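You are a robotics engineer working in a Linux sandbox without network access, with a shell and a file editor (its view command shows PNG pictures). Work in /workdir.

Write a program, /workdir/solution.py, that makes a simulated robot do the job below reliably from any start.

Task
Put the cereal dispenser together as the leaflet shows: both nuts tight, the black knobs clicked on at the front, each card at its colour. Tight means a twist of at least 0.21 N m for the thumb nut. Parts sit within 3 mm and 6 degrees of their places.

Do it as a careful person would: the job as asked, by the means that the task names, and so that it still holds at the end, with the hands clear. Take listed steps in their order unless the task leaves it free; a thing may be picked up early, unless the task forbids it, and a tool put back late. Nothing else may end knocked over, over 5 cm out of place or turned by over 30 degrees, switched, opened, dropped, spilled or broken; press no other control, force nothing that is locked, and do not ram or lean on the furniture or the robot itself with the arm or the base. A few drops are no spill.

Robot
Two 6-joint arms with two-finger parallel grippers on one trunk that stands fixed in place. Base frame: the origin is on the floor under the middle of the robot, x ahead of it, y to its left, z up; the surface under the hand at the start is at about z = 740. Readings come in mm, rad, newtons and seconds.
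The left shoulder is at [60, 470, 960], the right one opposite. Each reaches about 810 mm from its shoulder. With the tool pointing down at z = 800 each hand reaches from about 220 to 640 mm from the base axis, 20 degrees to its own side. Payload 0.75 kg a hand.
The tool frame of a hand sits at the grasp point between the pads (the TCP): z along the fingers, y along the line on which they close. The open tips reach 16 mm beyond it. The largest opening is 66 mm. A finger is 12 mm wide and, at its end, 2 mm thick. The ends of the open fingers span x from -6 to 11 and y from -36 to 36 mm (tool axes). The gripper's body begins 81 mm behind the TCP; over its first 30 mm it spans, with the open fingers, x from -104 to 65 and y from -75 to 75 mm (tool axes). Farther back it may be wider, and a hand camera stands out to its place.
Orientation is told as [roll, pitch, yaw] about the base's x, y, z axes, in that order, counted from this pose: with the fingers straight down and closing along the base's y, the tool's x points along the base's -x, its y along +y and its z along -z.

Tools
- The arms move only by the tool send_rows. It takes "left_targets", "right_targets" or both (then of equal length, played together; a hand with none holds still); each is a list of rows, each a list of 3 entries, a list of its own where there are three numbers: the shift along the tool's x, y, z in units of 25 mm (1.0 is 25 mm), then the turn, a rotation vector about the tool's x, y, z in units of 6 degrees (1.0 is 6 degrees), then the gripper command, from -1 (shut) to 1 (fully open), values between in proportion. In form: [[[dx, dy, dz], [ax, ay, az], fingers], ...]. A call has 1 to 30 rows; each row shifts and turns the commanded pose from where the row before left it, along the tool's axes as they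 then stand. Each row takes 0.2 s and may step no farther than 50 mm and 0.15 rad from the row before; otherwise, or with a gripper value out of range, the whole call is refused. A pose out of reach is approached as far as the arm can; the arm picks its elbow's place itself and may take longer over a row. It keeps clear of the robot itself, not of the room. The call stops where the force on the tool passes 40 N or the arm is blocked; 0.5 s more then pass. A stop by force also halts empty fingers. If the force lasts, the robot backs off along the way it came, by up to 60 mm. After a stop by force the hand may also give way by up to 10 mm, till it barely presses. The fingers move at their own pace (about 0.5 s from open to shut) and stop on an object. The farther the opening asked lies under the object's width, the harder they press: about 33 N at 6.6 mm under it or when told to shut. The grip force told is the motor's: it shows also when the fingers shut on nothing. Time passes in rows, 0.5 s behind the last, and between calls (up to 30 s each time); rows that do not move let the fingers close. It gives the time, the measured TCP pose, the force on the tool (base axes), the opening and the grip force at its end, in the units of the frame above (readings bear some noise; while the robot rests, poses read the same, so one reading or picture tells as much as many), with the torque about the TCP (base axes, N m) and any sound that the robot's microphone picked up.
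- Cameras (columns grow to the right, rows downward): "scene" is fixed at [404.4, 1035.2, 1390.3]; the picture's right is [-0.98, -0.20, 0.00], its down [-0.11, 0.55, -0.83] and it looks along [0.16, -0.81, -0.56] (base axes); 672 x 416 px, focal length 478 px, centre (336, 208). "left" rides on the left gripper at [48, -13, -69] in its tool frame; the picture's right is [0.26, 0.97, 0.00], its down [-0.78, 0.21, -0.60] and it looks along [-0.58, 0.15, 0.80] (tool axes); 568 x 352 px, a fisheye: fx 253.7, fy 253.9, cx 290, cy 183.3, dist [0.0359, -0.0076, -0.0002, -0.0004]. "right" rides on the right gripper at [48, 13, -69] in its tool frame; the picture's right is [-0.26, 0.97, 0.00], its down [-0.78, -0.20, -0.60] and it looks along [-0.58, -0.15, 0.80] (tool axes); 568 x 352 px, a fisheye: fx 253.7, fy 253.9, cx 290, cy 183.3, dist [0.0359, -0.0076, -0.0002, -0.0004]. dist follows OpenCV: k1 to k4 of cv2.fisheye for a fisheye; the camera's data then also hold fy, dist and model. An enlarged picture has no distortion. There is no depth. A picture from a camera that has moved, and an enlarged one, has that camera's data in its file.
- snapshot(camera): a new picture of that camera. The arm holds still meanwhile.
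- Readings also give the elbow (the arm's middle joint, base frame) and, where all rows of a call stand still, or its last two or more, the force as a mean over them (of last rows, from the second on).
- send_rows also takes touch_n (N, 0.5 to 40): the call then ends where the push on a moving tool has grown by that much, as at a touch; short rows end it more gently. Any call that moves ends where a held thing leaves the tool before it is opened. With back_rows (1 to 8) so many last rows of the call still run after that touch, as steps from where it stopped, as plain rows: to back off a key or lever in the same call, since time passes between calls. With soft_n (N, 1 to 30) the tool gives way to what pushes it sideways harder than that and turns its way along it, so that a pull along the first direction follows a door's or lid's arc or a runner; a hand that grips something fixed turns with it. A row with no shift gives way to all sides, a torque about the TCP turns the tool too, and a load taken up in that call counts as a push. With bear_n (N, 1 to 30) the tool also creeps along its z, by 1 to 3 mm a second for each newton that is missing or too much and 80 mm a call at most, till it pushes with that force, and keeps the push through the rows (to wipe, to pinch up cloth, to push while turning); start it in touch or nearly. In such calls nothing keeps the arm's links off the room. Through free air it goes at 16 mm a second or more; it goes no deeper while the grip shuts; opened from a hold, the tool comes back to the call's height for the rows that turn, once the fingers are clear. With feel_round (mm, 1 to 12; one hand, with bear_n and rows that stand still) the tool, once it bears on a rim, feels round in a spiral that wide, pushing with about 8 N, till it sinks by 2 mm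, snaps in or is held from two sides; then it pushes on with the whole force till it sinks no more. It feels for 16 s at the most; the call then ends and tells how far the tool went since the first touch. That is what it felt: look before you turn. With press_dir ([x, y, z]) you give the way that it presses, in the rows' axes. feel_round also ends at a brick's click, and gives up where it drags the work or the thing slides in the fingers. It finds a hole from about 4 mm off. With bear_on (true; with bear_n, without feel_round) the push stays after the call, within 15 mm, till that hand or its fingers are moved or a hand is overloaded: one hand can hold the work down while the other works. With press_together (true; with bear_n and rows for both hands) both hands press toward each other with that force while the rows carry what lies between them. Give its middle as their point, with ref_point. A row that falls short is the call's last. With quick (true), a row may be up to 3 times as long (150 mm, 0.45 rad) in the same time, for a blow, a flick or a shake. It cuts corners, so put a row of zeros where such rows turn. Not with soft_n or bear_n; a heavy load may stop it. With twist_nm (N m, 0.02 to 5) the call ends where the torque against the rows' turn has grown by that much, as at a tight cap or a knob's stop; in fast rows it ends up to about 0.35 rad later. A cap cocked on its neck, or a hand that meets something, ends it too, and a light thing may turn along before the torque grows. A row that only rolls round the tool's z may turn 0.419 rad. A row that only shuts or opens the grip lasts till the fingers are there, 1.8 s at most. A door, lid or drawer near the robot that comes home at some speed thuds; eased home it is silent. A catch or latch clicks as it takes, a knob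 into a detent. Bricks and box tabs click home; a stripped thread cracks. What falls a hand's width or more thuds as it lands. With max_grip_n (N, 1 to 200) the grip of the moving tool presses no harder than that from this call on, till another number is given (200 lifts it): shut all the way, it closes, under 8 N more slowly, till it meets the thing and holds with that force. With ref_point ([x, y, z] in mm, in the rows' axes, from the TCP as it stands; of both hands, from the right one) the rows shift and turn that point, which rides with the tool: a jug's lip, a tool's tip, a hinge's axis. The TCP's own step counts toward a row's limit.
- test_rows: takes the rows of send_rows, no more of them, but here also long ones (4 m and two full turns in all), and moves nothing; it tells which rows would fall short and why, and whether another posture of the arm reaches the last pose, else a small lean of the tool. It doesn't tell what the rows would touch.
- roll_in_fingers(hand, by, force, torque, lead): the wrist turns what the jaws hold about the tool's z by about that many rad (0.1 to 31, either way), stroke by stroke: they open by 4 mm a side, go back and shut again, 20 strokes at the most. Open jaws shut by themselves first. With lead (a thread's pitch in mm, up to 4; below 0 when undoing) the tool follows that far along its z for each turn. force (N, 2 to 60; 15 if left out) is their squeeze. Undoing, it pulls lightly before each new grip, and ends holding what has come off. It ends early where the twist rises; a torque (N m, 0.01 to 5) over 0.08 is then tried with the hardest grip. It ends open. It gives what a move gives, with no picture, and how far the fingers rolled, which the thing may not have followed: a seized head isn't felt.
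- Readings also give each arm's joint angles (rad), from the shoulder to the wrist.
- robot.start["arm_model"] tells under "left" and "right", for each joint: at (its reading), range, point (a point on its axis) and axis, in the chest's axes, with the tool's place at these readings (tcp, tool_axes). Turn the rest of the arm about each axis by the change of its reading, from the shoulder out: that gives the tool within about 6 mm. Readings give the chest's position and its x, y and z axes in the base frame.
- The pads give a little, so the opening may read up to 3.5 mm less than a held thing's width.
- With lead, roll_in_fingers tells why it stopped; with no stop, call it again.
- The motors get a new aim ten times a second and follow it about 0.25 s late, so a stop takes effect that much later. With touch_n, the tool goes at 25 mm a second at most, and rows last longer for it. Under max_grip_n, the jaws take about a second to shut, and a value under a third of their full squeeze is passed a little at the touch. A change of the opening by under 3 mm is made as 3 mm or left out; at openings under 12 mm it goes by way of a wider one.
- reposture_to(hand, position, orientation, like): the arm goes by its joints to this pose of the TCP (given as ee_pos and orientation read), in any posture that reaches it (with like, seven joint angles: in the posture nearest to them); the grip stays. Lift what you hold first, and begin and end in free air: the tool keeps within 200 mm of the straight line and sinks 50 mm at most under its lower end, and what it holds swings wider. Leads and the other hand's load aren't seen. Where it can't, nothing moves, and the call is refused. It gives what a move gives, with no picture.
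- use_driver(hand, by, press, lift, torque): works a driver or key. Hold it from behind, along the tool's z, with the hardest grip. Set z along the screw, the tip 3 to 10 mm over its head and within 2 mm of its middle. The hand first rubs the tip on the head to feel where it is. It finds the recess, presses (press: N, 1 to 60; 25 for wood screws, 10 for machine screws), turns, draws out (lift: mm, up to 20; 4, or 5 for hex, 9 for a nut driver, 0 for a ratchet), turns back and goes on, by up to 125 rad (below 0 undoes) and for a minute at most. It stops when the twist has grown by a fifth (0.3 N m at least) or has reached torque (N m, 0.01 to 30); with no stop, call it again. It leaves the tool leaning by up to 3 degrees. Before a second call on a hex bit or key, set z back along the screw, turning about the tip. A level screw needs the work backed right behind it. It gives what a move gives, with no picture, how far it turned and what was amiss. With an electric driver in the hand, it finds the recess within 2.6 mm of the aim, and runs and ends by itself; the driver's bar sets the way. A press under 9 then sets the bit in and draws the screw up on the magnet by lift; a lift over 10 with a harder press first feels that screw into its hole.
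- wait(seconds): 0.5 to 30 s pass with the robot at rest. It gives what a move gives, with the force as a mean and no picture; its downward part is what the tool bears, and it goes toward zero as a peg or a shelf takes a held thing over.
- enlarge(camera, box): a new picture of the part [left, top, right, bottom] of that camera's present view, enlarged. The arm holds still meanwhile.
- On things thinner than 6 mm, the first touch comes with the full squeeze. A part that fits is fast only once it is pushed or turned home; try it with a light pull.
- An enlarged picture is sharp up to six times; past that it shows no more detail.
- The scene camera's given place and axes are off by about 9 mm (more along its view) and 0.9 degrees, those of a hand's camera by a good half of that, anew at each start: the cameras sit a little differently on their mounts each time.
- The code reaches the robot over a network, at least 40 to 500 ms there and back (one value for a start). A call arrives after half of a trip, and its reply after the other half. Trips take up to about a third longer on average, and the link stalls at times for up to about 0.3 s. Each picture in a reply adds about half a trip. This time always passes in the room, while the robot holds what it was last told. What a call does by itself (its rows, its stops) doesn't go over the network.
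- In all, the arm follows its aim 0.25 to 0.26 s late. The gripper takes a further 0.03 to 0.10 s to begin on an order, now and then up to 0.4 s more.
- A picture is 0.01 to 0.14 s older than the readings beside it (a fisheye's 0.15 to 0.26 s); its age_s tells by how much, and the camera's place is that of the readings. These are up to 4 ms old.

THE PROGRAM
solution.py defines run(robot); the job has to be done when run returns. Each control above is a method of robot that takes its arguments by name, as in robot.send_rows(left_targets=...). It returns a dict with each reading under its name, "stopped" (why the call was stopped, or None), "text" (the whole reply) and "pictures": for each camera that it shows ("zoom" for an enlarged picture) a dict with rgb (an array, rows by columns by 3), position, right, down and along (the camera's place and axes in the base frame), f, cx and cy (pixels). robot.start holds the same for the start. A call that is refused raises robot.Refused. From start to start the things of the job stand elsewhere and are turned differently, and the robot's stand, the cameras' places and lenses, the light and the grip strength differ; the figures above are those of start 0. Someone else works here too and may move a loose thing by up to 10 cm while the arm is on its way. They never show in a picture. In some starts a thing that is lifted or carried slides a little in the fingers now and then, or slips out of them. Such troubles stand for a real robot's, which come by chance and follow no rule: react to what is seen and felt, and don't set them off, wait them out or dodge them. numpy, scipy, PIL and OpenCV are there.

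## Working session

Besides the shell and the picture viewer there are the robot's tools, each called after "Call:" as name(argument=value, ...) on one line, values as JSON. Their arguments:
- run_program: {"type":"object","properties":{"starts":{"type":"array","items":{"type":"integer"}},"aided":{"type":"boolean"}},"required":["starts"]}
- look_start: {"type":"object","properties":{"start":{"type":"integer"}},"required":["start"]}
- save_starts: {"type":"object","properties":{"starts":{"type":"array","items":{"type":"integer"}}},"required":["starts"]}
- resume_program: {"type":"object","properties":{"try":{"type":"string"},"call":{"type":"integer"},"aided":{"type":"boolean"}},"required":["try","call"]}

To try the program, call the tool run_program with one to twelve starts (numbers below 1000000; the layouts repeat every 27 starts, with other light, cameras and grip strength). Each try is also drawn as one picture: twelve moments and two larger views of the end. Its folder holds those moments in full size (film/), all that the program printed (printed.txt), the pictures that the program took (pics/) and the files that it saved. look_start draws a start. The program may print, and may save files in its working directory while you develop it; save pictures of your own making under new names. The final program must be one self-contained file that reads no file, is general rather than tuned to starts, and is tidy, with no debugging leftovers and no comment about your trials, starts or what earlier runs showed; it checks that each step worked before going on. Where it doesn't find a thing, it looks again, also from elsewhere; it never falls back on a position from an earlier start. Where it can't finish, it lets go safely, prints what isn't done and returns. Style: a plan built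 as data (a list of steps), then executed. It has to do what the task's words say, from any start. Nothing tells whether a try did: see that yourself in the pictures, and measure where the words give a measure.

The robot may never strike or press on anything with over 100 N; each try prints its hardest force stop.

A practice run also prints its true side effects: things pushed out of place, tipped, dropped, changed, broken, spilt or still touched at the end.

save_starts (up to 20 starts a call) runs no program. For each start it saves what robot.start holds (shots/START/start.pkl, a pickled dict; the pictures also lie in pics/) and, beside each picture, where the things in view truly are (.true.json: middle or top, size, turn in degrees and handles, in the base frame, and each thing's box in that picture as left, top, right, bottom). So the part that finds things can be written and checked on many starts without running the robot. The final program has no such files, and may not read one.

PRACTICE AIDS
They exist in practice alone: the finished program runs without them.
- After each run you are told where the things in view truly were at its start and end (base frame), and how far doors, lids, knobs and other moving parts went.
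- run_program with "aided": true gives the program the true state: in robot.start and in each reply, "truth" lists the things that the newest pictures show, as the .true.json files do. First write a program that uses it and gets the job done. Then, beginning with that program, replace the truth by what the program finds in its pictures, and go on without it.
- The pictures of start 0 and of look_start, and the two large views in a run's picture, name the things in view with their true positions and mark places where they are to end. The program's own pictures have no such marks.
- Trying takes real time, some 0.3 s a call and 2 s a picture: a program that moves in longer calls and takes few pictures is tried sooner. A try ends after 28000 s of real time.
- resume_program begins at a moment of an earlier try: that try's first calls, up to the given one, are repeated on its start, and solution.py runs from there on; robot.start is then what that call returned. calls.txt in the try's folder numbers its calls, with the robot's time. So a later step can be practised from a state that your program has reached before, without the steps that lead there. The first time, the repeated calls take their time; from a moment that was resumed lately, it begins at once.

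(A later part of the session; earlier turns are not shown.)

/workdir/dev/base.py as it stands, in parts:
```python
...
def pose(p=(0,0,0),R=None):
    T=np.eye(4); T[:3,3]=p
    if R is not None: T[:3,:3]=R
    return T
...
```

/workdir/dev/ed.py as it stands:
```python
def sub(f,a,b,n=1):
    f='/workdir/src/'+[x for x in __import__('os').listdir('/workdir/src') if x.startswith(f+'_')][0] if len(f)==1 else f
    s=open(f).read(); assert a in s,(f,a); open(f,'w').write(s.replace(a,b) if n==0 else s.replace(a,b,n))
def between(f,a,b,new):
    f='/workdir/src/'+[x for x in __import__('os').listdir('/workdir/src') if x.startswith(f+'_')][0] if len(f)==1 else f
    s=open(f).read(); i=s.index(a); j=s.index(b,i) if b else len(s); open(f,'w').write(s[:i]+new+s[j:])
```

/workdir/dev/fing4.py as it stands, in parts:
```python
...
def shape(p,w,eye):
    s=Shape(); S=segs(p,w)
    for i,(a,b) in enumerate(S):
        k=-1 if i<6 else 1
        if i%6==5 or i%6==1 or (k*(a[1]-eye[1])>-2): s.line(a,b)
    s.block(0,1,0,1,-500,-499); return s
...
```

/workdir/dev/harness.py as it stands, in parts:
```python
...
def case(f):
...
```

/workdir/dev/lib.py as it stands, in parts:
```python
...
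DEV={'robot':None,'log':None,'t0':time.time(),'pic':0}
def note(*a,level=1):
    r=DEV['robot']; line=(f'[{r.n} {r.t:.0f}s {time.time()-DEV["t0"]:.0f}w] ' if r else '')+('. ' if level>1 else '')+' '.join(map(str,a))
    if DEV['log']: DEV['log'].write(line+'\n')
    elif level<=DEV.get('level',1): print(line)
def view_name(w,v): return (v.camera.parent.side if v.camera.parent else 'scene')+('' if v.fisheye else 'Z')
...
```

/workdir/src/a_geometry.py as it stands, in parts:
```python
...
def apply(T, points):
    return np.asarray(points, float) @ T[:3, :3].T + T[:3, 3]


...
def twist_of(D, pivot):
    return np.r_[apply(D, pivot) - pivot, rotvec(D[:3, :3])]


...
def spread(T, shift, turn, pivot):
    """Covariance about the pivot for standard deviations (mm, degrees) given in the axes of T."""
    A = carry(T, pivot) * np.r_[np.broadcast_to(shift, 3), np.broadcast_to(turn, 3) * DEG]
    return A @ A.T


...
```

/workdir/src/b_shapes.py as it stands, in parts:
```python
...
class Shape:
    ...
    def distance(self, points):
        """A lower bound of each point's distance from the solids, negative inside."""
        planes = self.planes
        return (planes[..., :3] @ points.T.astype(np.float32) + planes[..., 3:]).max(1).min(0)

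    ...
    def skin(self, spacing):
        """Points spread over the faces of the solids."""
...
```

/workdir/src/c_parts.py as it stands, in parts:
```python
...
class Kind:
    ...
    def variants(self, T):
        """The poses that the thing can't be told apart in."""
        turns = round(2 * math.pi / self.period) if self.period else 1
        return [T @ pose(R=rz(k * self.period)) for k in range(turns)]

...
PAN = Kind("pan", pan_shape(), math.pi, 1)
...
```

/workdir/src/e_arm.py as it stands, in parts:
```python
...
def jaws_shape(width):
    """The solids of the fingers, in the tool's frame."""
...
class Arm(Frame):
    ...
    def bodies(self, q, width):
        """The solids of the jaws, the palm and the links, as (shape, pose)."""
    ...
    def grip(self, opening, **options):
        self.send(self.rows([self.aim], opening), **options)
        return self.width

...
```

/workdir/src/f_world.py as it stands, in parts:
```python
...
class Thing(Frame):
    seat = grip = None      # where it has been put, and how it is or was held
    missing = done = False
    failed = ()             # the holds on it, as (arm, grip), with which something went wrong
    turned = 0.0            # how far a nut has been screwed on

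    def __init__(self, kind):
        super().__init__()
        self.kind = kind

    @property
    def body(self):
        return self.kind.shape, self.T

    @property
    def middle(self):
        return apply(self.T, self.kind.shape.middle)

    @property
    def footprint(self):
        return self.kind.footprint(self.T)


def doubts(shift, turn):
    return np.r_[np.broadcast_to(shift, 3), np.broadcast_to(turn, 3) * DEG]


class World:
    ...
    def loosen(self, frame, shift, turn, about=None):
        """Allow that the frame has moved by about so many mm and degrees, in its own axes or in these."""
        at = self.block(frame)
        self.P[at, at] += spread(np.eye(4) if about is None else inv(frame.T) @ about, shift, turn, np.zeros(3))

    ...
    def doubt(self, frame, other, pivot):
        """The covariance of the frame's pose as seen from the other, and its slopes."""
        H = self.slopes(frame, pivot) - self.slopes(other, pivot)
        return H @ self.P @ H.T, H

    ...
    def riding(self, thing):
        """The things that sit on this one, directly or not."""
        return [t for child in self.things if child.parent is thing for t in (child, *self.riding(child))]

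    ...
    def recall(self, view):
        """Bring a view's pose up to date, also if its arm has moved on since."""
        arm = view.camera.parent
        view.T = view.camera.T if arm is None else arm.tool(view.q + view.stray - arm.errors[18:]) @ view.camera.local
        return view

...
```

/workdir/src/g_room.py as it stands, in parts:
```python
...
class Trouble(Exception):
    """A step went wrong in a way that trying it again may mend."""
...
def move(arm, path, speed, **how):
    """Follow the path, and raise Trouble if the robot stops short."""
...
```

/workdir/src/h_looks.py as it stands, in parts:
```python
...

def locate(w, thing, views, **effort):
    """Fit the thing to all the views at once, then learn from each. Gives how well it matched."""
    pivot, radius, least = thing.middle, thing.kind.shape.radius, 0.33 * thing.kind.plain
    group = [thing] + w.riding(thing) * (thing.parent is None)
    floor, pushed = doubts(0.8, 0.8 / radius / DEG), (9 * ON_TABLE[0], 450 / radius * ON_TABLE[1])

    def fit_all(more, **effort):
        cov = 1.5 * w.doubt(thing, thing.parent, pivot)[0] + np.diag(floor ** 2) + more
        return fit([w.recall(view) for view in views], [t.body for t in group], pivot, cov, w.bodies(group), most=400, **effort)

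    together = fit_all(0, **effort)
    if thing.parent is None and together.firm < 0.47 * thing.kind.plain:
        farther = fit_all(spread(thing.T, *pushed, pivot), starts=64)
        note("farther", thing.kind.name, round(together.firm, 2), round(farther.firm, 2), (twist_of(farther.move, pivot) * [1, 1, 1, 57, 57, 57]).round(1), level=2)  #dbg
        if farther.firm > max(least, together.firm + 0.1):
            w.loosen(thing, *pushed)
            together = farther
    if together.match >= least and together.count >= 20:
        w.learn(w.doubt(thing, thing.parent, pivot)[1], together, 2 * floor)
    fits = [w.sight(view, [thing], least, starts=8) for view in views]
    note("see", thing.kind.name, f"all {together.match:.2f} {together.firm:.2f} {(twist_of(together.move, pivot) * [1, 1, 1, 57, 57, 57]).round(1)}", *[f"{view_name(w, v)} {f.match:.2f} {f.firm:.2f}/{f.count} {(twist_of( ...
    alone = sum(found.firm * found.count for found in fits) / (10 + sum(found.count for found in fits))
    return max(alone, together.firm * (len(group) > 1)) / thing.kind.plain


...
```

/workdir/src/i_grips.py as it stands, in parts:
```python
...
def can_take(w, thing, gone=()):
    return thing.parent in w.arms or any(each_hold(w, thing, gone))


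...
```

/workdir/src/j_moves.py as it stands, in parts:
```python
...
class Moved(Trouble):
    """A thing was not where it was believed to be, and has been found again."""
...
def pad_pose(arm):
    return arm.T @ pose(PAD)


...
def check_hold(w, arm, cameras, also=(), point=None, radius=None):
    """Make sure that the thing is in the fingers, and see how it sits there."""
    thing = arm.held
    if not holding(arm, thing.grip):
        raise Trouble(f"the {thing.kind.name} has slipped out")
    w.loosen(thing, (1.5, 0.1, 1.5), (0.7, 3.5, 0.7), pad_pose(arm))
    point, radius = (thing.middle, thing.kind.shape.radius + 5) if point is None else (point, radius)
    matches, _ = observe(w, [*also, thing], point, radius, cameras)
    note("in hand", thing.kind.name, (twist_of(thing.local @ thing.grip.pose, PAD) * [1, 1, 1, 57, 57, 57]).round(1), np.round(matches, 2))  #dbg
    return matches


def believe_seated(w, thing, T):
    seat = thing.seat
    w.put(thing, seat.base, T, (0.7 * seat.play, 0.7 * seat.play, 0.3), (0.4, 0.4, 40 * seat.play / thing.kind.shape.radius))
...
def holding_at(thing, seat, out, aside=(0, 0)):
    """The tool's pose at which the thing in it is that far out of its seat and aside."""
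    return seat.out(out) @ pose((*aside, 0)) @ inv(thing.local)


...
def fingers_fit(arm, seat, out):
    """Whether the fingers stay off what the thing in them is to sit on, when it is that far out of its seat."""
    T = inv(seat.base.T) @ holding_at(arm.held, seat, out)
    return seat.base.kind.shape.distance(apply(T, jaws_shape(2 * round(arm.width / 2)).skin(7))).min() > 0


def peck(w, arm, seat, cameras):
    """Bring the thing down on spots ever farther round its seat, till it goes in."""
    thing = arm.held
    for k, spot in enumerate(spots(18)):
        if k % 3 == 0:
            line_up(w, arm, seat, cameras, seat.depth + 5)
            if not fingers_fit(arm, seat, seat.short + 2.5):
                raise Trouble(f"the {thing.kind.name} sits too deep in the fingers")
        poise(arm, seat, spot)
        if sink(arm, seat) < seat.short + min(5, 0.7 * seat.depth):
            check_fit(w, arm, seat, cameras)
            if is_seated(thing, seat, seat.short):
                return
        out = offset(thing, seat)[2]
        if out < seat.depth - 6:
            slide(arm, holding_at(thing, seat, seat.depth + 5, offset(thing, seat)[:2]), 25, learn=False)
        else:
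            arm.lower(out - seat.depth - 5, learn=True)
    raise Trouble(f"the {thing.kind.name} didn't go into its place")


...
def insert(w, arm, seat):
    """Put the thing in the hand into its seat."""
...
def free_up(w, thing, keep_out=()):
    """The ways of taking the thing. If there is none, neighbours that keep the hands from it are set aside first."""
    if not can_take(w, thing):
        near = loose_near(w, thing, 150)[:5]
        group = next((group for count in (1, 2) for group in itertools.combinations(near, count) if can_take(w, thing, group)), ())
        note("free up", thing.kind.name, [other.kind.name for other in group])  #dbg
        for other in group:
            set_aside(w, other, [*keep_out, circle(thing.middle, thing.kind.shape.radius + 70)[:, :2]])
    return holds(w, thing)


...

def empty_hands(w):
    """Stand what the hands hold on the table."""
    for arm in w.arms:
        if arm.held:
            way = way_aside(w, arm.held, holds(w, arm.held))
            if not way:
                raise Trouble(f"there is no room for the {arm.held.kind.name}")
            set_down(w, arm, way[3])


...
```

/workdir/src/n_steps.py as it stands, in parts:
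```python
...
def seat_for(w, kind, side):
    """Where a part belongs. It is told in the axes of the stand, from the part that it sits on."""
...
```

```bash
cd /workdir; python3 - <<'EOF'
import sys; sys.path.insert(0,'dev')
from ed import *
between('h','def locate(w','    if together.match >= least and together.count','''def locate(w, thing, views, **effort):
    """Fit the thing to all the views at once, then learn from each. Gives how well it matched."""
    pivot, radius, least = thing.middle, thing.kind.shape.radius, 0.33 * thing.kind.plain
    group = [thing] + w.riding(thing) * (thing.parent is None)
    floor = doubts(0.8, 0.8 / radius / DEG)
    if thing.parent in w.arms:      # it may have slid or swung between the pads
        doubtful, jolt = 0.36, ((7, 0.3, 12), (1, 16, 1), thing.parent.T @ pose(PAD))
    else:                           # or have been pushed along the table
        doubtful, jolt = 0.47 * (thing.parent is None), (9 * ON_TABLE[0], 450 / radius * ON_TABLE[1], thing.T)

    def fit_all(more, **effort):
        cov = 1.5 * w.doubt(thing, thing.parent, pivot)[0] + np.diag(floor ** 2) + more
        return fit([w.recall(view) for view in views], [t.body for t in group], pivot, cov, w.bodies(group), most=400, **effort)

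    together = fit_all(0, **effort)
    if together.firm < doubtful * thing.kind.plain:
        farther = fit_all(spread(jolt[2], *jolt[:2], pivot), starts=96)
        note("farther", thing.kind.name, round(together.firm, 2), round(farther.firm, 2), (twist_of(farther.move, pivot) * [1, 1, 1, 57, 57, 57]).round(1), level=2)  #dbg
        if farther.firm > max(least, together.firm + 0.1):
            w.loosen(thing, *jolt)
            together = farther
''')
sub('j','''    note("in hand", thing.kind.name, (twist_of(thing.local @ thing.grip.pose, PAD) * [1, 1, 1, 57, 57, 57]).round(1), np.round(matches, 2))  #dbg
''','''    note("in hand", thing.kind.name, (twist_of(thing.local @ thing.grip.pose, PAD) * [1, 1, 1, 57, 57, 57]).round(1), np.round(matches, 2))  #dbg
    slip = twist_of(thing.local @ thing.grip.pose, PAD)
    if norm(slip[:3]) > 12 or norm(slip[3:]) > 12 * DEG:
        thing.grip = replace(thing.grip, pose=inv(thing.local), lift=thing.grip.lift + 10)
        raise Moved(f"the {thing.kind.name} has shifted in the fingers")
''')
sub('j','''def empty_hands(w):
    """Stand what the hands hold on the table."""
    for arm in w.arms:
        if arm.held:
''','''def empty_hands(w, but=None):
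    """Stand what the hands hold on the table."""
    for arm in w.arms:
        if arm.held not in (None, but):
''')
sub('j','''are set aside first."""
    if not can_take(w, thing):''','''are set aside first."""
    empty_hands(w, thing)
    if not can_take(w, thing):''')
EOF
cat > dev/slid.py <<'EOF'
import sys; sys.path.insert(0,'/workdir/dev')
from harness import *
DEV['level']=2
for d,n in [('044_start71',660),('044_start71',666),('044_start73',700),('044_start73',742),('044_start81',1264),('044_start81',1293),('044_start81',1325),('044_start81',1361),('044_start81',1365),('044_start76',1113)]:
    w,things,V=case(f'/workdir/runs/{d}/case_{n:04d}.pkl'); t=things[-1]; arm=t.parent
    print(d,n)
    m=locate(w,t,V); print('  ->',round(m,2),(twist_of(t.local@t.grip.pose,PAD)*F).round(1))
EOF
python3 dev/slid.py | sed -E 's/ +/ /g' | cut -c1-230; W=200 dev/sl 044_start81 470 600 | cut -c1-120 | head -70
```

```text
044_start71 660
. farther chute 0.16 0.59 [ -0.1 0.2 -23.6 0.3 0.2 0. ]
. see chute all 0.61 0.59 [ -0.1 0.2 -23.6 0.3 0.2 0. ] left 0.62 0.59/429 [ 0.2 0.1 -0.4 0.2 -0.3 -0. ] sceneZ 0.68 0.68/212 [-0.1 -0. -0.1 -0.6 0.4 -0. ]
 -> 0.61 [ 4.3 0.1 23.1 0.2 0.2 -0. ]
044_start71 666
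. farther chute 0.16 0.57 [ -0.3 -0.2 -22.9 -0.5 0.6 -0.1]
. see chute all 0.62 0.57 [ -0.3 -0.2 -22.9 -0.5 0.6 -0.1] left 0.68 0.63/429 [ 0.1 -0. -1. 0.3 0. -0.1] sceneZ 0.81 0.69/46 [-0.3 -0.3 -0.1 -0.1 0.1 0.1] rightZ 0.69 0.65/372 [ 0.4 0.9 0.7 0.1 -0.5 0.1]
 -> 0.64 [ 4.3 -0. 23.1 0.2 0.4 0. ]
044_start73 700
. farther chute 0.1 0.65 [ -1. 1.9 -23.5 -0.4 -0. 0.5]
. see chute all 0.67 0.65 [ -1. 1.9 -23.5 -0.4 -0. 0.5] left 0.70 0.68/426 [-0.2 0.4 -0.2 0.3 -0. 0.4] sceneZ 0.76 0.75/145 [-0.3 -0.4 -0.1 -0.6 -0.1 0. ]
 -> 0.69 [ 6.4 -0.1 22.6 -0. -0.4 -0.6]
044_start73 742
. farther chute 0.1 0.58 [ -2.2 -0.7 -21.5 -2. -0.9 0. ]
. see chute all 0.61 0.58 [ -2.2 -0.7 -21.5 -2. -0.9 0. ] left 0.69 0.65/427 [-0.1 0.8 -1. -0.6 0. -0.1] rightZ 0.65 0.64/353 [ 0.3 0.2 0.7 -0.2 -0.2 0.1]
 -> 0.64 [ 6. 0.3 22.9 -1.2 -1.7 -0. ]
044_start81 1264
. farther wheel 0.09 0.14 [ -8.2 1.2 -15.9 0.5 0.6 -0.2]
. see wheel all 0.13 0.09 [ 2.5 0.7 -0.9 -0. -1. -0.9] left 0.20 0.13/338 [ 2.4 0.1 2.5 1.1 -1.4 -0.4] sceneZ 0.14 0.12/346 [-3.1 0.4 -2.1 -0. 7.2 0.5] rightZ 0.13 0.08/403 [ 0.6 -0.1 -0.6 -0.6 -0.1 -0.1]
 -> 0.11 [-1. -0.2 0.6 4.4 0.1 -0.9]
044_start81 1293
. farther wheel 0.25 0.27 [ 7.8 -0.9 -0.3 -1.9 -15.5 -1. ]
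. see wheel all 0.27 0.25 [ 7.8 -0.8 -0.3 -1.4 -15.5 -0.8] left 0.25 0.17/349 [-1.4 -0.5 -2.8 -1. -3.6 -0.2] sceneZ 0.33 0.25/341 [ 7.3 -0.3 0.4 -1.6 -13.4 -2.5] rightZ 0.27 0.21/383 [ 0.6 -0.6 -0.5 -0.5 -1.7 1.4]
 -> 0.21 [ -4.2 -0.1 -0.3 5.9 -13.4 0.8]
044_start81 1325
. farther wheel 0.26 0.25 [ 4.3 -2.6 13.5 -1.9 -15.3 -0.2]
. see wheel all 0.27 0.26 [ 7.5 -0.7 -0.2 -1.7 -14.8 -1.1] left 0.22 0.17/330 [ 4.5 -0.6 0.7 -1.1 -5.3 0.9] sceneZ 0.20 0.15/350 [ 6.8 0.1 -1.9 -0.1 -10. 0.4] rightZ 0.29 0.26/353 [ 9.1 -0.5 0.1 -1.2 -14.7 -0.6]
 -> 0.19 [-1. -0.2 0.5 4.4 0.1 -0.9]
044_start81 1361
. farther wheel 0.28 0.27 [ 5.2 -0.1 10.3 0.5 -17. -2. ]
. see wheel all 0.29 0.28 [ 8.1 -1.2 -0.7 -2.4 -16.3 -1.6] left 0.29 0.23/316 [ 7.4 -1.1 -0.4 -2.5 -12.7 -0.2] sceneZ 0.40 0.27/305 [ 5.7 -1. 7.8 -1.1 -14.3 -2.6] rightZ 0.17 0.16/374 [-0. 0.3 0.2 0.1 -0.8 0.7]
 -> 0.21 [ -3.6 -0.1 -8. 5.4 -14.3 0.9]
044_start81 1365
. farther wheel 0.24 0.33 [ 3.5 -0.1 -9.8 -0.7 -12.7 -0.2]
. see wheel all 0.28 0.24 [-0.7 -1.2 -4.8 -1.5 -2.3 1.2] left 0.21 0.15/320 [ 1.6 0.7 -3.4 0.3 1. -1.3]
 -> 0.15 [ -3.8 -0.1 -8. 5.4 -14.3 0.9]
044_start76 1113
. farther hopper 0.12 0.27 [ 1.1 1. -10.9 1.1 -0.4 -0.1]
. see hopper all 0.35 0.27 [ 1.1 1. -10.9 1.1 -0.4 -0.1] left 0.40 0.31/341 [-0. 0.7 -0.6 0.2 -0. -0. ] rightZ 0.37 0.23/669 [-0.3 -0.5 0.5 -0. 0.1 -0.1]
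 -> 0.4 [ 2.8 0.4 13.5 -4.4 0.2 0.9]
[472 819s] in hand pan [0.1 0. -7.8 0.2 -0.4 -0.1] [0.57 0.58]
[472 819s] check fit pan [-0.55 -2.21 16.6 -0.72 -0.42 0.12]
[476 822s] in hand pan [0.3 0.1 -7.8 0.8 -0.4 -0.3] [0.61 0.59]
[476 822s] check fit pan [1.3 0.98 11.71 0.53 -0.12 0.44]
[478 827s] poised [-1.66 0.69] 0.3 [-2.93 -0.28 11.35 -0.32 0.61 0.09]
[479 828s] lowered [-1.66 0.91 5.24 0.23 0.01 0.02] [-12.7 16.1 6.6]
[480 830s] lowered [-2.17 0.65 5.23 0.35 -0.1 -0.04] [-16.3 18. 6.4]
[481 831s] lowered [-2.18 0.45 5.31 0.38 -0.14 -0.05] [-15.5 18.6 6.2]
[482 833s] lowered [-2.53 0.2 5.28 0.35 -0.09 -0.06] [-16. 18.1 9.2]
[485 833s] in hand pan [0.8 -0.1 -7.8 0.2 -1.4 -0.2] [0.65 0.6 ]
[485 833s] check fit pan [-1.98 0.62 4.67 -0.16 0.89 -0.08]
[492 844s] poised [0.8 -1.72] 0.5 [-0.71 -2.76 13.86 -0.45 0.8 -0.11]
[493 846s] lowered [1.14 -1.6 6.52 -0.09 0.24 -0.14] [-15.4 17.6 7.2]
[494 847s] lowered [0.45 -2.28 6.37 -0.15 0.3 -0.15] [-16.1 18.3 7.4]
[499 854s] poised [0.59 1.9 ] 0.4 [-0.49 0.64 11.07 -0.63 0.09 0.08]
[500 856s] lowered [1.5 1.77 4.47 -0.06 -0.56 0.12] [-10.8 13.3 8.2]
[501 857s] lowered [1.5 1.77 4.47 -0.06 -0.56 0.12] [-10.4 13.2 8.5]
[502 858s] lowered [1.52 1.8 4.52 -0.03 -0.59 0.11] [-0.5 0.5 7. ]
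[503 860s] lowered [1.41 1.77 4.37 0.24 -0.85 0.14] [-16.1 16.9 8.1]
[506 860s] in hand pan [0.8 -0.2 -8. -0.1 -2.1 -0.1] [0.68 0.62]
[506 860s] check fit pan [1.24 1.84 4.6 -0.04 -0.19 0.1 ]
[510 863s] in hand pan [0.3 -0.1 -8.1 0.5 -2.1 -0.2] [0.6 0.59]
[510 863s] check fit pan [-1.7 -0.37 13.28 0.23 0.1 0.03]
[513 869s] poised [-1.8 -1.04] 0.4 [-3.24 -1.89 12.83 0.02 0.34 0.04]
[514 870s] lowered [-1.23 -0.71 5.4 0.34 -0.22 -0.09] [-8.2 8.7 6.3]
[515 872s] lowered [-1.08 -0.57 5.42 0.36 -0.24 -0.09] [-4.3 4.2 6.2]
[516 873s] lowered [-1.15 -0.73 5.27 0.31 -0.19 -0.07] [9. -11.6 11.3]
[517 874s] lowered [-1.18 -0.77 5.24 0.29 -0.14 0.16] [9.8 -11.4 12.7]
[520 874s] in hand pan [0.7 -0.1 -8.4 0.5 -3.2 -0.4] [0.66 0.59]
[520 874s] check fit pan [-0.93 -0.56 4.98 0.42 0.92 0.39]
[526 884s] poised [2.11 -0.46] 0.4 [0.44 -1.7 13.4 -0.22 0.75 0.21]
[527 886s] lowered [1.49 -1.08 4.93 0.15 0.34 0.4 ] [-14.2 16.9 8.9]
[528 887s] lowered [1.31 -1.23 4.92 0.21 0.3 0.49] [-14.7 17. 10.6]
[529 889s] lowered [1.02 -1.52 4.89 0.13 0.38 0.5 ] [-0.7 0.8 9.9]
[530 890s] lowered [0.95 -1.6 4.86 0.08 0.43 0.51] [5.2 -5.9 11.7]
[533 890s] in hand pan [0.9 -0.2 -8.3 -0.1 -2. -0.1] [0.65 0.57]
[533 890s] check fit pan [1.57 -1.45 4.63 -0.57 -0.85 0.27]
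[540 902s] poised [-1.29 1.84] 1.5 [-1.75 -0.54 12.2 -0.72 0.16 -0.11]
[541 903s] lowered [1.13 1.92 4.83 -0.36 -0.26 -0.04] [11.3 -12.4 12. ]
[542 905s] lowered [1.24 1.87 4.92 -0.57 -0.05 0.03] [12.7 -14.2 11.2]
[543 906s] lowered [1.31 1.93 4.92 -0.57 -0.05 0.03] [12.1 -13.9 11.4]
[544 907s] lowered [1.31 1.93 4.92 -0.57 -0.05 0.03] [12.6 -12.9 12.1]
[547 907s] in hand pan [0.6 -0.2 -8.2 -0.3 -2.1 -0.1] [0.65 0.59]
[547 907s] check fit pan [0.7 1.6 5.13 -0.78 0.17 0.03]
[551 911s] in hand pan [0.4 -0.1 -8.6 0.6 -2. -0.4] [0.58 0.57]
[551 911s] check fit pan [-0.54 0.5 15.58 -0.36 0.62 0.29]
[557 921s] poised [-0.3 -2.3] 0.6 [-1.31 -2.87 9.56 -0.59 1.03 0.06]
[558 922s] lowered [-0.46 -2.04 6.63 -0.45 0.86 0.08] [-5.2 4.8 7. ]
[559 923s] lowered [-0.46 -2.04 6.63 -0.45 0.86 0.08] [-4.7 5.4 6.4]
[565 932s] poised [1.83 1.55] 0.4 [0.27 0.66 12.38 -0.14 0.46 -0.02]
[566 933s] lowered [2.24 1.99 5.76 0.13 0. 0.08] [-13.4 17. 5.3]
[567 934s] lowered [2.32 1.99 5.75 0.14 -0.01 0.09] [-12.9 15.5 5.3]
[570 934s] in hand pan [0.8 -0.1 -8.4 -0.2 -1. -0.1] [0.65 0.6 ]
[570 934s] check fit pan [3.02 1.57 5.44 -0.77 -0.99 -0.12]
[574 942s] poised [-2.47 0.1 ] 0.4 [-3.52 -0.64 11.69 -0.54 0.49 -0.12]
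[575 943s] lowered [-1.1 0.74 5.34 -0.2 -0.22 -0.22] [-8.6 10.9 6.9]
[576 944s] lowered [-1.15 0.86 5.35 -0.11 -0.16 -0.17] [-8.4 9.3 6.2]
[577 946s] lowered [-1.14 0.78 5.38 -0.14 -0.13 -0.16] [-2.6 4.1 7.7]
[578 947s] lowered [-1.1 0.67 5.21 -0.14 -0.01 -0.18] [10.6 -11.8 12.6]
[581 947s] in hand pan [0.7 -0.2 -8.6 -0.2 -1.8 -0.3] [0.65 0.6 ]
[581 947s] check fit pan [-1.15 1.12 5.23 -0.14 0.75 -0.02]
[582 950s] TROUBLE crumb pan in its recess the pan didn't go into its place
[584 953s] ways pan 1 (0.7, 'left', 10, ([447., 2.])) ((4.1), 'left', 10, ([504., 652.]))
[586 960s] in hand pan [-1.6 -0.1 -11.5 0.1 -2.5 -0.2] [0.52]
[591 967s] ways pan 6 ((1.7), 'left', 20, ([447., 2.])) None
[598 979s] gripped pan left tilt 20 miss 0.8 width 55.2 of 55 33.1
[600 981s] in hand pan [-2.3 0.3 0.8 0. 0.4 -0.6] [0.63]
```

```bash
cd /workdir; W=200 dev/sl 044_start81 380 472 | cut -c1-120 | head -60; python3 - <<'EOF'
import sys; sys.path.insert(0,'/workdir/dev')
from harness import *
w,things,V=case('/workdir/runs/044_start81/case_0547.pkl'); t=things[-1]; arm=t.parent
seat=seat_for(w,PAN,0)
for s in seat.variants(PAN):
  for out in (0,2,3.7,5,7):
    T = inv(s.base.T) @ holding_at(arm.held, s, out)
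    P=apply(T, jaws_shape(2 * round(arm.width / 2)).skin(7))
    d=s.base.kind.shape.distance(P); print(out,d.min().round(2),P[d.argmin()].round(1),P[:,2].min().round(1))
EOF
sed -n 20,60p src/e_arm.py; grep -n "def stand_shape" -A28 src/c_parts.py; grep -n "def pan_shape" -A14 src/c_parts.py
```

```text
[381 716s] poised [0.07 -0.85] 0.9 [-1.51 -2.42 11.62 -0.85 1.09 0.2 ]
[382 718s] lowered [-1.37 -2.07 6.45 -0.49 0.74 0.25] [-14.1 16.3 6.6]
[383 719s] lowered [-2.25 -3.12 6.36 -0.55 0.81 0.24] [-14.8 18.7 5.9]
[387 720s] in hand pan [0.2 0. -7.3 -0.1 0.7 -0.1] [0.58 0.54]
[387 720s] check fit pan [-4.67 -5.71 14.09 -0.79 0.17 -0.03]
[391 724s] in hand pan [-0.1 0. -7.4 0.1 0.8 -0.2] [0.6 0.59]
[391 724s] check fit pan [-0.02 -0.63 13.34 0.17 -0.07 -0.03]
[397 734s] poised [0.63 0.82] 0.8 [-0.39 -1.01 13.51 0.11 0. -0.02]
[398 735s] lowered [1.95 1. 4.23 0.68 -0.6 0.01] [8.6 -7.5 11.1]
[399 736s] lowered [1.95 1. 4.23 0.68 -0.6 0.01] [7.9 -7.1 9.1]
[400 738s] lowered [1.88 1. 4.25 0.76 -0.53 0.07] [-1.5 3.3 8.5]
[401 739s] lowered [1.89 0.91 4.26 0.75 -0.53 0.07] [-2.6 3. 8.8]
[404 739s] in hand pan [0.3 -0. -7.3 -0.2 0.8 -0.1] [0.67 0.64]
[404 739s] check fit pan [2.48 1.06 3.87 0.46 -0.57 0.1 ]
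[411 751s] poised [-1.18 -0.21] 1.3 [-2.82 -0.18 11.82 0.1 0.88 0.11]
[412 752s] lowered [-1.17 1.28 4.01 0.47 0.46 0.15] [-10.2 11.9 6.1]
[413 754s] lowered [-1.17 1.28 4.01 0.47 0.46 0.15] [-9.6 12.6 6.8]
[414 755s] lowered [-1.17 1.19 4.11 0.46 0.47 0.16] [-12.5 15.8 6.6]
[415 756s] lowered [-1.17 1.19 4.11 0.46 0.47 0.16] [-13.3 15.1 7.5]
[418 756s] in hand pan [0.5 -0.1 -7.5 -0.1 -0.2 -0.1] [0.67 0.62]
[418 756s] check fit pan [-1.14 1.19 4.08 0.57 1.39 0.22]
[422 764s] poised [1.13 -0.72] 0.3 [-0.39 -1.91 12.44 -0.56 0.78 -0.02]
[423 765s] lowered [1.77 -0.58 4.33 -0.12 0.27 0.03] [7.4 -7. 9. ]
[424 766s] lowered [1.77 -0.58 4.33 -0.12 0.27 0.03] [7.2 -6.9 9.2]
[425 768s] lowered [1.66 -0.59 4.25 -0.12 0.28 0.03] [-1. 2.7 9. ]
[426 769s] lowered [1.83 -0.54 4.31 -0.14 0.29 0.04] [11.9 -12. 12.6]
[429 769s] in hand pan [0.3 -0.1 -7.3 -0.1 -0.2 -0.1] [0.66 0.6 ]
[429 769s] check fit pan [1.53 -0.4 4.24 -0.1 0.36 0.04]
[433 772s] in hand pan [-0. 0. -7.6 0.6 -0.2 -0.3] [0.58 0.58]
[433 772s] check fit pan [-0.72 -2.42 12.41 0.22 0.66 0.11]
[439 782s] poised [-0.38 1.42] 0.6 [-1.38 1.19 10.61 0. 0.02 -0.06]
[440 784s] lowered [0.83 1.86 5.07 0.37 -0.48 0.25] [-5.4 8.5 7.2]
[441 785s] lowered [0.73 1.77 5.02 0.33 -0.45 0.25] [2. -2.5 6.2]
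[442 786s] lowered [0.73 1.77 5.02 0.33 -0.45 0.25] [2. -1.6 7.3]
[443 788s] lowered [0.8 1.78 4.94 0.35 -0.33 0.34] [11.9 -12.8 11.4]
[446 788s] in hand pan [0.6 -0.1 -7.5 0.1 -1. -0.2] [0.64 0.6 ]
[446 788s] check fit pan [1.45 1.85 4.39 -0.11 0.42 0.24]
[452 798s] poised [-0.73 -1.41] 0.4 [-1.84 -2.31 10.75 -0.61 0.57 0.1 ]
[453 799s] lowered [-1.1 -1.56 6.78 -0.42 0.36 0.11] [-12.4 15.6 7.1]
[454 801s] lowered [-1.1 -1.56 6.78 -0.42 0.36 0.11] [-13. 15.1 7.7]
[461 811s] poised [1.59 0.58] 1.2 [1.12 -1.11 10.64 -0.21 -0.2 0.36]
[462 812s] lowered [2.4 0.13 4.6 0.07 -0.67 0.29] [-16.7 18.9 5.7]
[463 813s] lowered [2.26 -0. 4.62 0.05 -0.65 0.29] [-15.1 17.4 6.3]
[464 815s] lowered [2.4 0.13 4.6 0.07 -0.67 0.29] [0.3 0.6 7.9]
[465 816s] lowered [2.15 -0.12 4.62 0.06 -0.65 0.28] [-14.4 17.8 8.1]
[468 816s] in hand pan [0.8 -0.1 -7.5 -0.2 -0.6 -0. ] [0.65 0.61]
[468 816s] check fit pan [2.45 -0.13 4.37 -0.3 -1.08 0.21]
[472 819s] in hand pan [0.1 0. -7.8 0.2 -0.4 -0.1] [0.57 0.58]
[472 819s] check fit pan [-0.55 -2.21 16.6 -0.72 -0.42 0.12]
0 0.14 [ 2.5 -9.1  8.2] 8.2
2 0.14 [ 2.5 -9.1 10.2] 10.2
3.7 0.14 [ 2.5 -9.1 11.9] 11.9
5 0.14 [ 2.5 -9.1 13.2] 13.2
7 1.37 [ 2.5 -9.1 15.2] 15.2
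0 0.14 [-2.5 49.1  8.2] 8.2
2 0.14 [-2.5 49.1 10.2] 10.2
3.7 0.14 [-2.5 49.1 11.9] 11.9
5 0.14 [-2.5 49.1 13.2] 13.2
7 1.37 [-2.5 49.1 15.2] 15.2
    """The tool's axes: fingers down, then leaning by tilt in the direction yaw, camera trailing."""
    return rz(yaw) @ ry(-tilt) @ DOWN


def finger_point(side, width, x, z, out=0.0):
    return np.array([x, side * (width / 2 + 0.3 + 0.0962 * (16 - z) + out), z])


def finger_edges(width):
    """The straight edges of both fingers that the hand's camera sees, in the tool's frame."""
    s = Shape(clear=True)
    for k in (-1, 1):
        at = functools.partial(finger_point, k, width)
        s.line(at(7.5, 16, 1.4), at(18.3, -39.6, 20.5))
        s.line(at(7.5, 16), at(18.3, -39.6))
        s.sides([at(7.5, 16), at(-2.5, 16), at(1.15, -2), at(1.15, -2)],
                [at(-2.5, 16), at(-27.3, -53.6), at(-17.1, -53.6), at(9.8, -45.6)])
    return s


@functools.lru_cache(None)
def jaws_shape(width):
    """The solids of the fingers, in the tool's frame."""
    s = Shape()
    for k in (-1, 1):
        tip, waist, root = (16, -2.5, 7.5, 1.6), (-40, -22.5, 18.4, 21), (-81, -30, 24, 22)
        for rings in ((tip, waist), (waist, (-50, -26, 27, 22), root)):
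            s.solid([finger_point(k, width, x, z, out) for z, *xs, thick in rings for x in xs for out in (0, thick)])
    return s


@functools.lru_cache(None)
def palm_shape(sign):
    """The solids of the hand's body and its cameras, in the tool's frame."""
    s = Shape()
    s.block(-25, 25, -78, 78, -112, -81)
    s.block(-32, 32, -32, 32, -225, -112)
    s.block(-104, -30, -24, 24, -150, -81)
    s.block(34, 66, 13 * sign - 17, 13 * sign + 17, -125, -64)
    return s

15:def stand_shape():
16-    s = Shape()
17-    s.loop(rect(143, 64.9, 0))
18-    s.loop(rect(143, 17.3, 19.8, 0, -47.6))
19-    s.line((-143, 64.9, 13.8), (143, 64.9, 13.8))
20-    s.loop(rect(101.4, 29.2, 13.8, 0, AXIS), True)
21-    s.loop(rect(101.4, 29.2, 6.6, 0, AXIS))
22-    s.outline += list(zip(rect(143, 65, 13), np.roll(rect(143, 65, 13), -1, 0)))
23-    s.block(-143, 143, -64.9, 64.9, 0, 6.6)
24-    s.frame(143, 64.9, [(0, 101.4, AXIS, 29.2)], 0, 13.8)
25-    s.block(-143, 143, -64.9, -30.3, 0, 19.8)
26-    for k in (-1, 1):
27-        s.line((k * 143, -30.3, 13.8), (k * 143, 64.9, 13.8))
28-        s.line((k * 143, 64.9, 0), (k * 143, 64.9, 13.8))
29-        s.line((k * 143, -64.9, 0), (k * 143, -64.9, 19.8))
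30-        s.loop(rect(28.6, 2.3, 19.8, k * STATION, SLOT))
31-        s.loop(np.array([(k * STATION + x * 28.2, -65.3, z) for x, z in ((-1, 5.4), (1, 5.4), (1, 16.3), (-1, 16.3))]))
32-        for r, low, high, top in ((8.9, 13.8, POST_TOP, 8.9), (3.7, POST_TOP, STUD_TOP, 3.0)):
33-            s.rod((k * POST, AXIS, low), (k * POST, AXIS, high), r)
34-            s.ring((k * POST, AXIS, high), top)
35-        s.ring((k * POST, AXIS, 13.8), 8.9)
36-    return s
37-
38-
39-def pan_shape():
40-    s = Shape()
41-    for outline in (True, False):       # the rim's inner edge counts twice: the outer one shows only against the dark
42-        s.loop(rect(98.5, 26.4, 17.9), outline)
43-    s.loop(rect(99.7, 27.8, 18))
39:def pan_shape():
40-    s = Shape()
41-    for outline in (True, False):       # the rim's inner edge counts twice: the outer one shows only against the dark
42-        s.loop(rect(98.5, 26.4, 17.9), outline)
43-    s.loop(rect(99.7, 27.8, 18))
44-    s.loop(rect(99.8, 28, 2))
45-    s.loop(rect(97.6, 24.6, 4.1))
46-    s.frame(99.8, 28, [(0, 98.9, 0, 26.8)], 0.5, 17.5)
47-    return s
48-
49-
50-def bridge_shape():
51-    s = Shape()
52-    for half, x in (((141, 29.5), 0), ((23, 23), -STATION), ((23, 23), STATION)):
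53-        low, high = rect(*half, 0.3, x), rect(*half, 11.7, x)
```

```bash
cd /workdir; python3 - <<'EOF'
import sys; sys.path.insert(0,'dev')
from ed import *
sub('j','jaws_shape(2 * round(arm.width / 2)).skin(7))).min() > 0','jaws_shape(2 * math.ceil(arm.held.grip.width / 2)).skin(7))).min() > 0')
EOF
cat > dev/slid2.py <<'EOF'
import sys; sys.path.insert(0,'/workdir/dev')
from harness import *
for d,n in [('044_start81',1264),('044_start81',1293),('044_start81',1325),('044_start81',1361),('044_start81',1365)]:
    w,things,V=case(f'/workdir/runs/{d}/case_{n:04d}.pkl'); t=things[-1]; arm=t.parent
    pivot=t.middle; radius=t.kind.shape.radius; floor=doubts(0.8,0.8/radius/DEG)
    print(d,n,t.kind.name,'tilt',t.grip.tilt,[view_name(w,v) for v in V],arm.width)
    R=[]
    def fa(more,T0=np.eye(4),**e):
        cov=1.5*w.doubt(t,t.parent,pivot)[0]+np.diag(floor**2)+more
        t0=time.time(); f=fit(V,[(t.kind.shape,T0@t.T)],pivot,cov,w.bodies([t]),most=400,**e)
        loc=inv(arm.T)@f.move@T0@t.T
        R.append((round(f.firm,2),round(f.match,2),(twist_of(loc@t.grip.pose,PAD)*F).round(1).tolist()))
    P=pad_pose(arm)
    for a in (-45,-30,-15,0,15,30,45):
      for b in (-15,0,15):
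        fa(spread(P,(4,1,5),(8,8,3),pivot),P@pose(R=ry(a*DEG)@rx(b*DEG))@inv(P),starts=32)
    for r in sorted(R)[-4:]: print(r)
EOF
python3 dev/slid2.py
```

```text
044_start81 1264 wheel tilt 10 ['left', 'sceneZ', 'rightZ'] 20.5
(0.49, 0.51, [0.1, -2.0, -4.7, 23.1, -36.7, 3.8])
(0.6, 0.63, [-0.4, -0.5, -4.0, 30.8, -36.0, 5.4])
(0.6, 0.63, [-0.4, -0.5, -4.0, 30.8, -35.9, 5.4])
(0.61, 0.63, [-0.4, -0.5, -4.0, 30.8, -35.9, 5.4])
044_start81 1293 wheel tilt 10 ['left', 'sceneZ', 'rightZ'] 20.5
(0.6, 0.62, [-3.6, -0.2, -4.4, 32.8, -15.3, -2.0])
(0.6, 0.63, [-3.5, -0.2, -4.4, 32.6, -15.4, -2.0])
(0.6, 0.63, [-3.5, -0.2, -4.4, 32.8, -15.4, -1.9])
(0.61, 0.63, [-3.6, -0.2, -4.4, 32.8, -15.4, -1.8])
044_start81 1325 wheel tilt 10 ['left', 'sceneZ', 'rightZ'] 20.5
(0.6, 0.62, [-3.6, -0.1, -4.5, 32.9, -14.8, -1.9])
(0.6, 0.62, [-3.6, -0.1, -4.5, 33.0, -14.8, -1.9])
(0.6, 0.62, [-3.6, -0.1, -4.5, 33.0, -14.8, -1.9])
(0.62, 0.63, [-3.6, -0.1, -4.6, 32.8, -14.8, -1.9])
044_start81 1361 wheel tilt 10 ['left', 'sceneZ', 'rightZ'] 20.5
(0.56, 0.6, [-3.5, -0.5, -4.3, 32.3, -16.3, -1.1])
(0.57, 0.6, [-3.5, -0.5, -4.2, 32.4, -16.2, -1.1])
(0.57, 0.6, [-3.5, -0.5, -4.2, 32.4, -16.2, -1.1])
(0.57, 0.6, [-3.5, -0.5, -4.2, 32.6, -16.1, -1.1])
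044_start81 1365 wheel tilt 10 ['left'] 20.5
(0.53, 0.55, [-0.3, -0.2, -4.3, 32.6, -24.8, 1.7])
(0.53, 0.55, [-0.2, -0.2, -4.2, 32.7, -24.9, 1.9])
(0.61, 0.63, [-3.4, -0.1, -4.5, 32.3, -16.4, -1.1])
(0.62, 0.63, [-3.4, -0.1, -4.5, 32.4, -16.4, -1.1])
```

```bash
cd /workdir; python3 - <<'EOF'
import sys; sys.path.insert(0,'dev')
from ed import *
sub('j','''            if not fingers_fit(arm, seat, seat.short + 2.5):
                raise Trouble(f"the {thing.kind.name} sits too deep in the fingers")''','''            if (k and thing.match < 0.25) or not fingers_fit(arm, seat, seat.short + 2.5):
                raise Trouble(f"the {thing.kind.name} sits badly in the fingers")''')
sub('j','''    slip = twist_of(thing.local @ thing.grip.pose, PAD)
''','''    slip, thing.match = twist_of(thing.local @ thing.grip.pose, PAD), matches[-1]
''')
sub('f','''    turned = 0.0            # how far a nut has been screwed on
''','''    match = 0.0             # how well it was last seen in the fingers
    turned = 0.0            # how far a nut has been screwed on
''')
EOF
W=170 dev/sl 044_start73 1000 1050 | cut -c1-150 | head -40; W=170 dev/sl 044_start76 540 575 | cut -c1-150 | head -30
```

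```text
[1002 1686s] poised [0. 0.] 0.4 [-0.48 0.37 56.07 0.32 0. 0.04]
[1003 1687s] lowered [-0.38 0.74 45.34 -0.2 -0. 0.06] [-4.3 -6.4 1.3]
[1004 1689s] sink 38.3 [1.33 1.81 39.22 -0.07 -0. -0.19] [11.8 14.9 1. ]
[1005 1690s] sink 32.2 [0.09 -0.13 31.79 -0.04 0. -0.12] [4.6 3.4 5.6]
[1006 1692s] sink 24.8 [-0.5 0.03 24.76 -0.03 0. -0.03] [3. 3.3 5.4]
[1007 1694s] sink 17.8 [0.14 0.27 17.72 0.1 -0. 0.04] [2.9 2.8 5.5]
[1008 1695s] sink 10.7 [-0.75 0.21 10.56 0.04 -0. -0.03] [3.9 2.7 5. ]
[1009 1697s] sink 4.5 [0.62 0.91 4.2 0. -0. 0.09] [1.6 3.6 4.9]
[1011 1697s] in hand wheel [-0.2 -0.2 0.6 4.4 -0.2 -1.7] [0.67 0.67 0.5 ]
[1011 1697s] check fit wheel [0.33 0.39 4.14 0.2 -0. 0.1 ]
[1015 1702s] placed wheel [-0.27 0.37 -0.07 -0.34 -0. -0.05] 0.45
[1015 1702s] STEP 15 first knob clicked on
[1015 1702s] ways knob 28 (0.2, 'right', 0, ([419., 62.])) None
[1023 1719s] gripped knob right tilt 0 miss 0.4 width 31.7 of 32.4 31.1
[1025 1721s] in hand knob [-0. 0.2 -0.6 0.7 -0.5 -0.3] [0.51]
[1032 1741s] in hand knob [-2.1 0.2 0.4 -1.8 -6.1 -0.5] [0.69 0.74 0.57]
[1032 1741s] check fit knob [7.29 -1.48 33.89 6.01 -1.7 -0.6 ]
[1032 1741s] TROUBLE first knob clicked on a pose is out of reach
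[1034 1746s] ways knob 1 (0.0, 'right', 0, ([419., 62.])) ((1.1), 'right', 0, ([288., 4.]))
[1038 1760s] in hand knob [-1.7 0.2 -0.6 -1.6 -5.9 -0.5] [0.57]
[1043 1767s] ways knob 103 ((0.3), 'right', 15, ([419., 62.])) None
[540 984s] sink -3.0 [-0.75 -0.87 1.15 0. 0.06 -0.05] [7.5 6. 16.7]
[541 986s] sink -3.0 [-0.65 -0.86 1.02 0.05 0. 0. ] [7. 5.5 16.8]
[544 986s] in hand nut [0.6 0.4 -3.8 0.6 -1.6 5.8] [0.63 0.59]
[544 986s] check fit nut [-0.68 -0.73 1.22 0.49 -0.78 -0.39]
[549 991s] placed nut [-0.36 -0.31 0.71 -0.58 -1.24 -0.52] 0.58
[549 991s] STEP 8 second thumb nut on its stud
[549 991s] ways nut 31 (0.4, 'left', 0, ([433., 130.])) None
[560 1016s] gripped nut left tilt 0 miss 2.0 width 0.0 of 28 23.3
[560 1016s] TROUBLE second thumb nut on its stud the fingers missed the nut
[563 1021s] ways nut 29 ((1.7), 'left', 0, ([433., 130.])) None
[573 1040s] gripped nut left tilt 0 miss 3.0 width 28.0 of 28 33.0
[575 1042s] in hand nut [2.9 -0.2 -1.4 1.7 0.2 1.4] [0.72]
```

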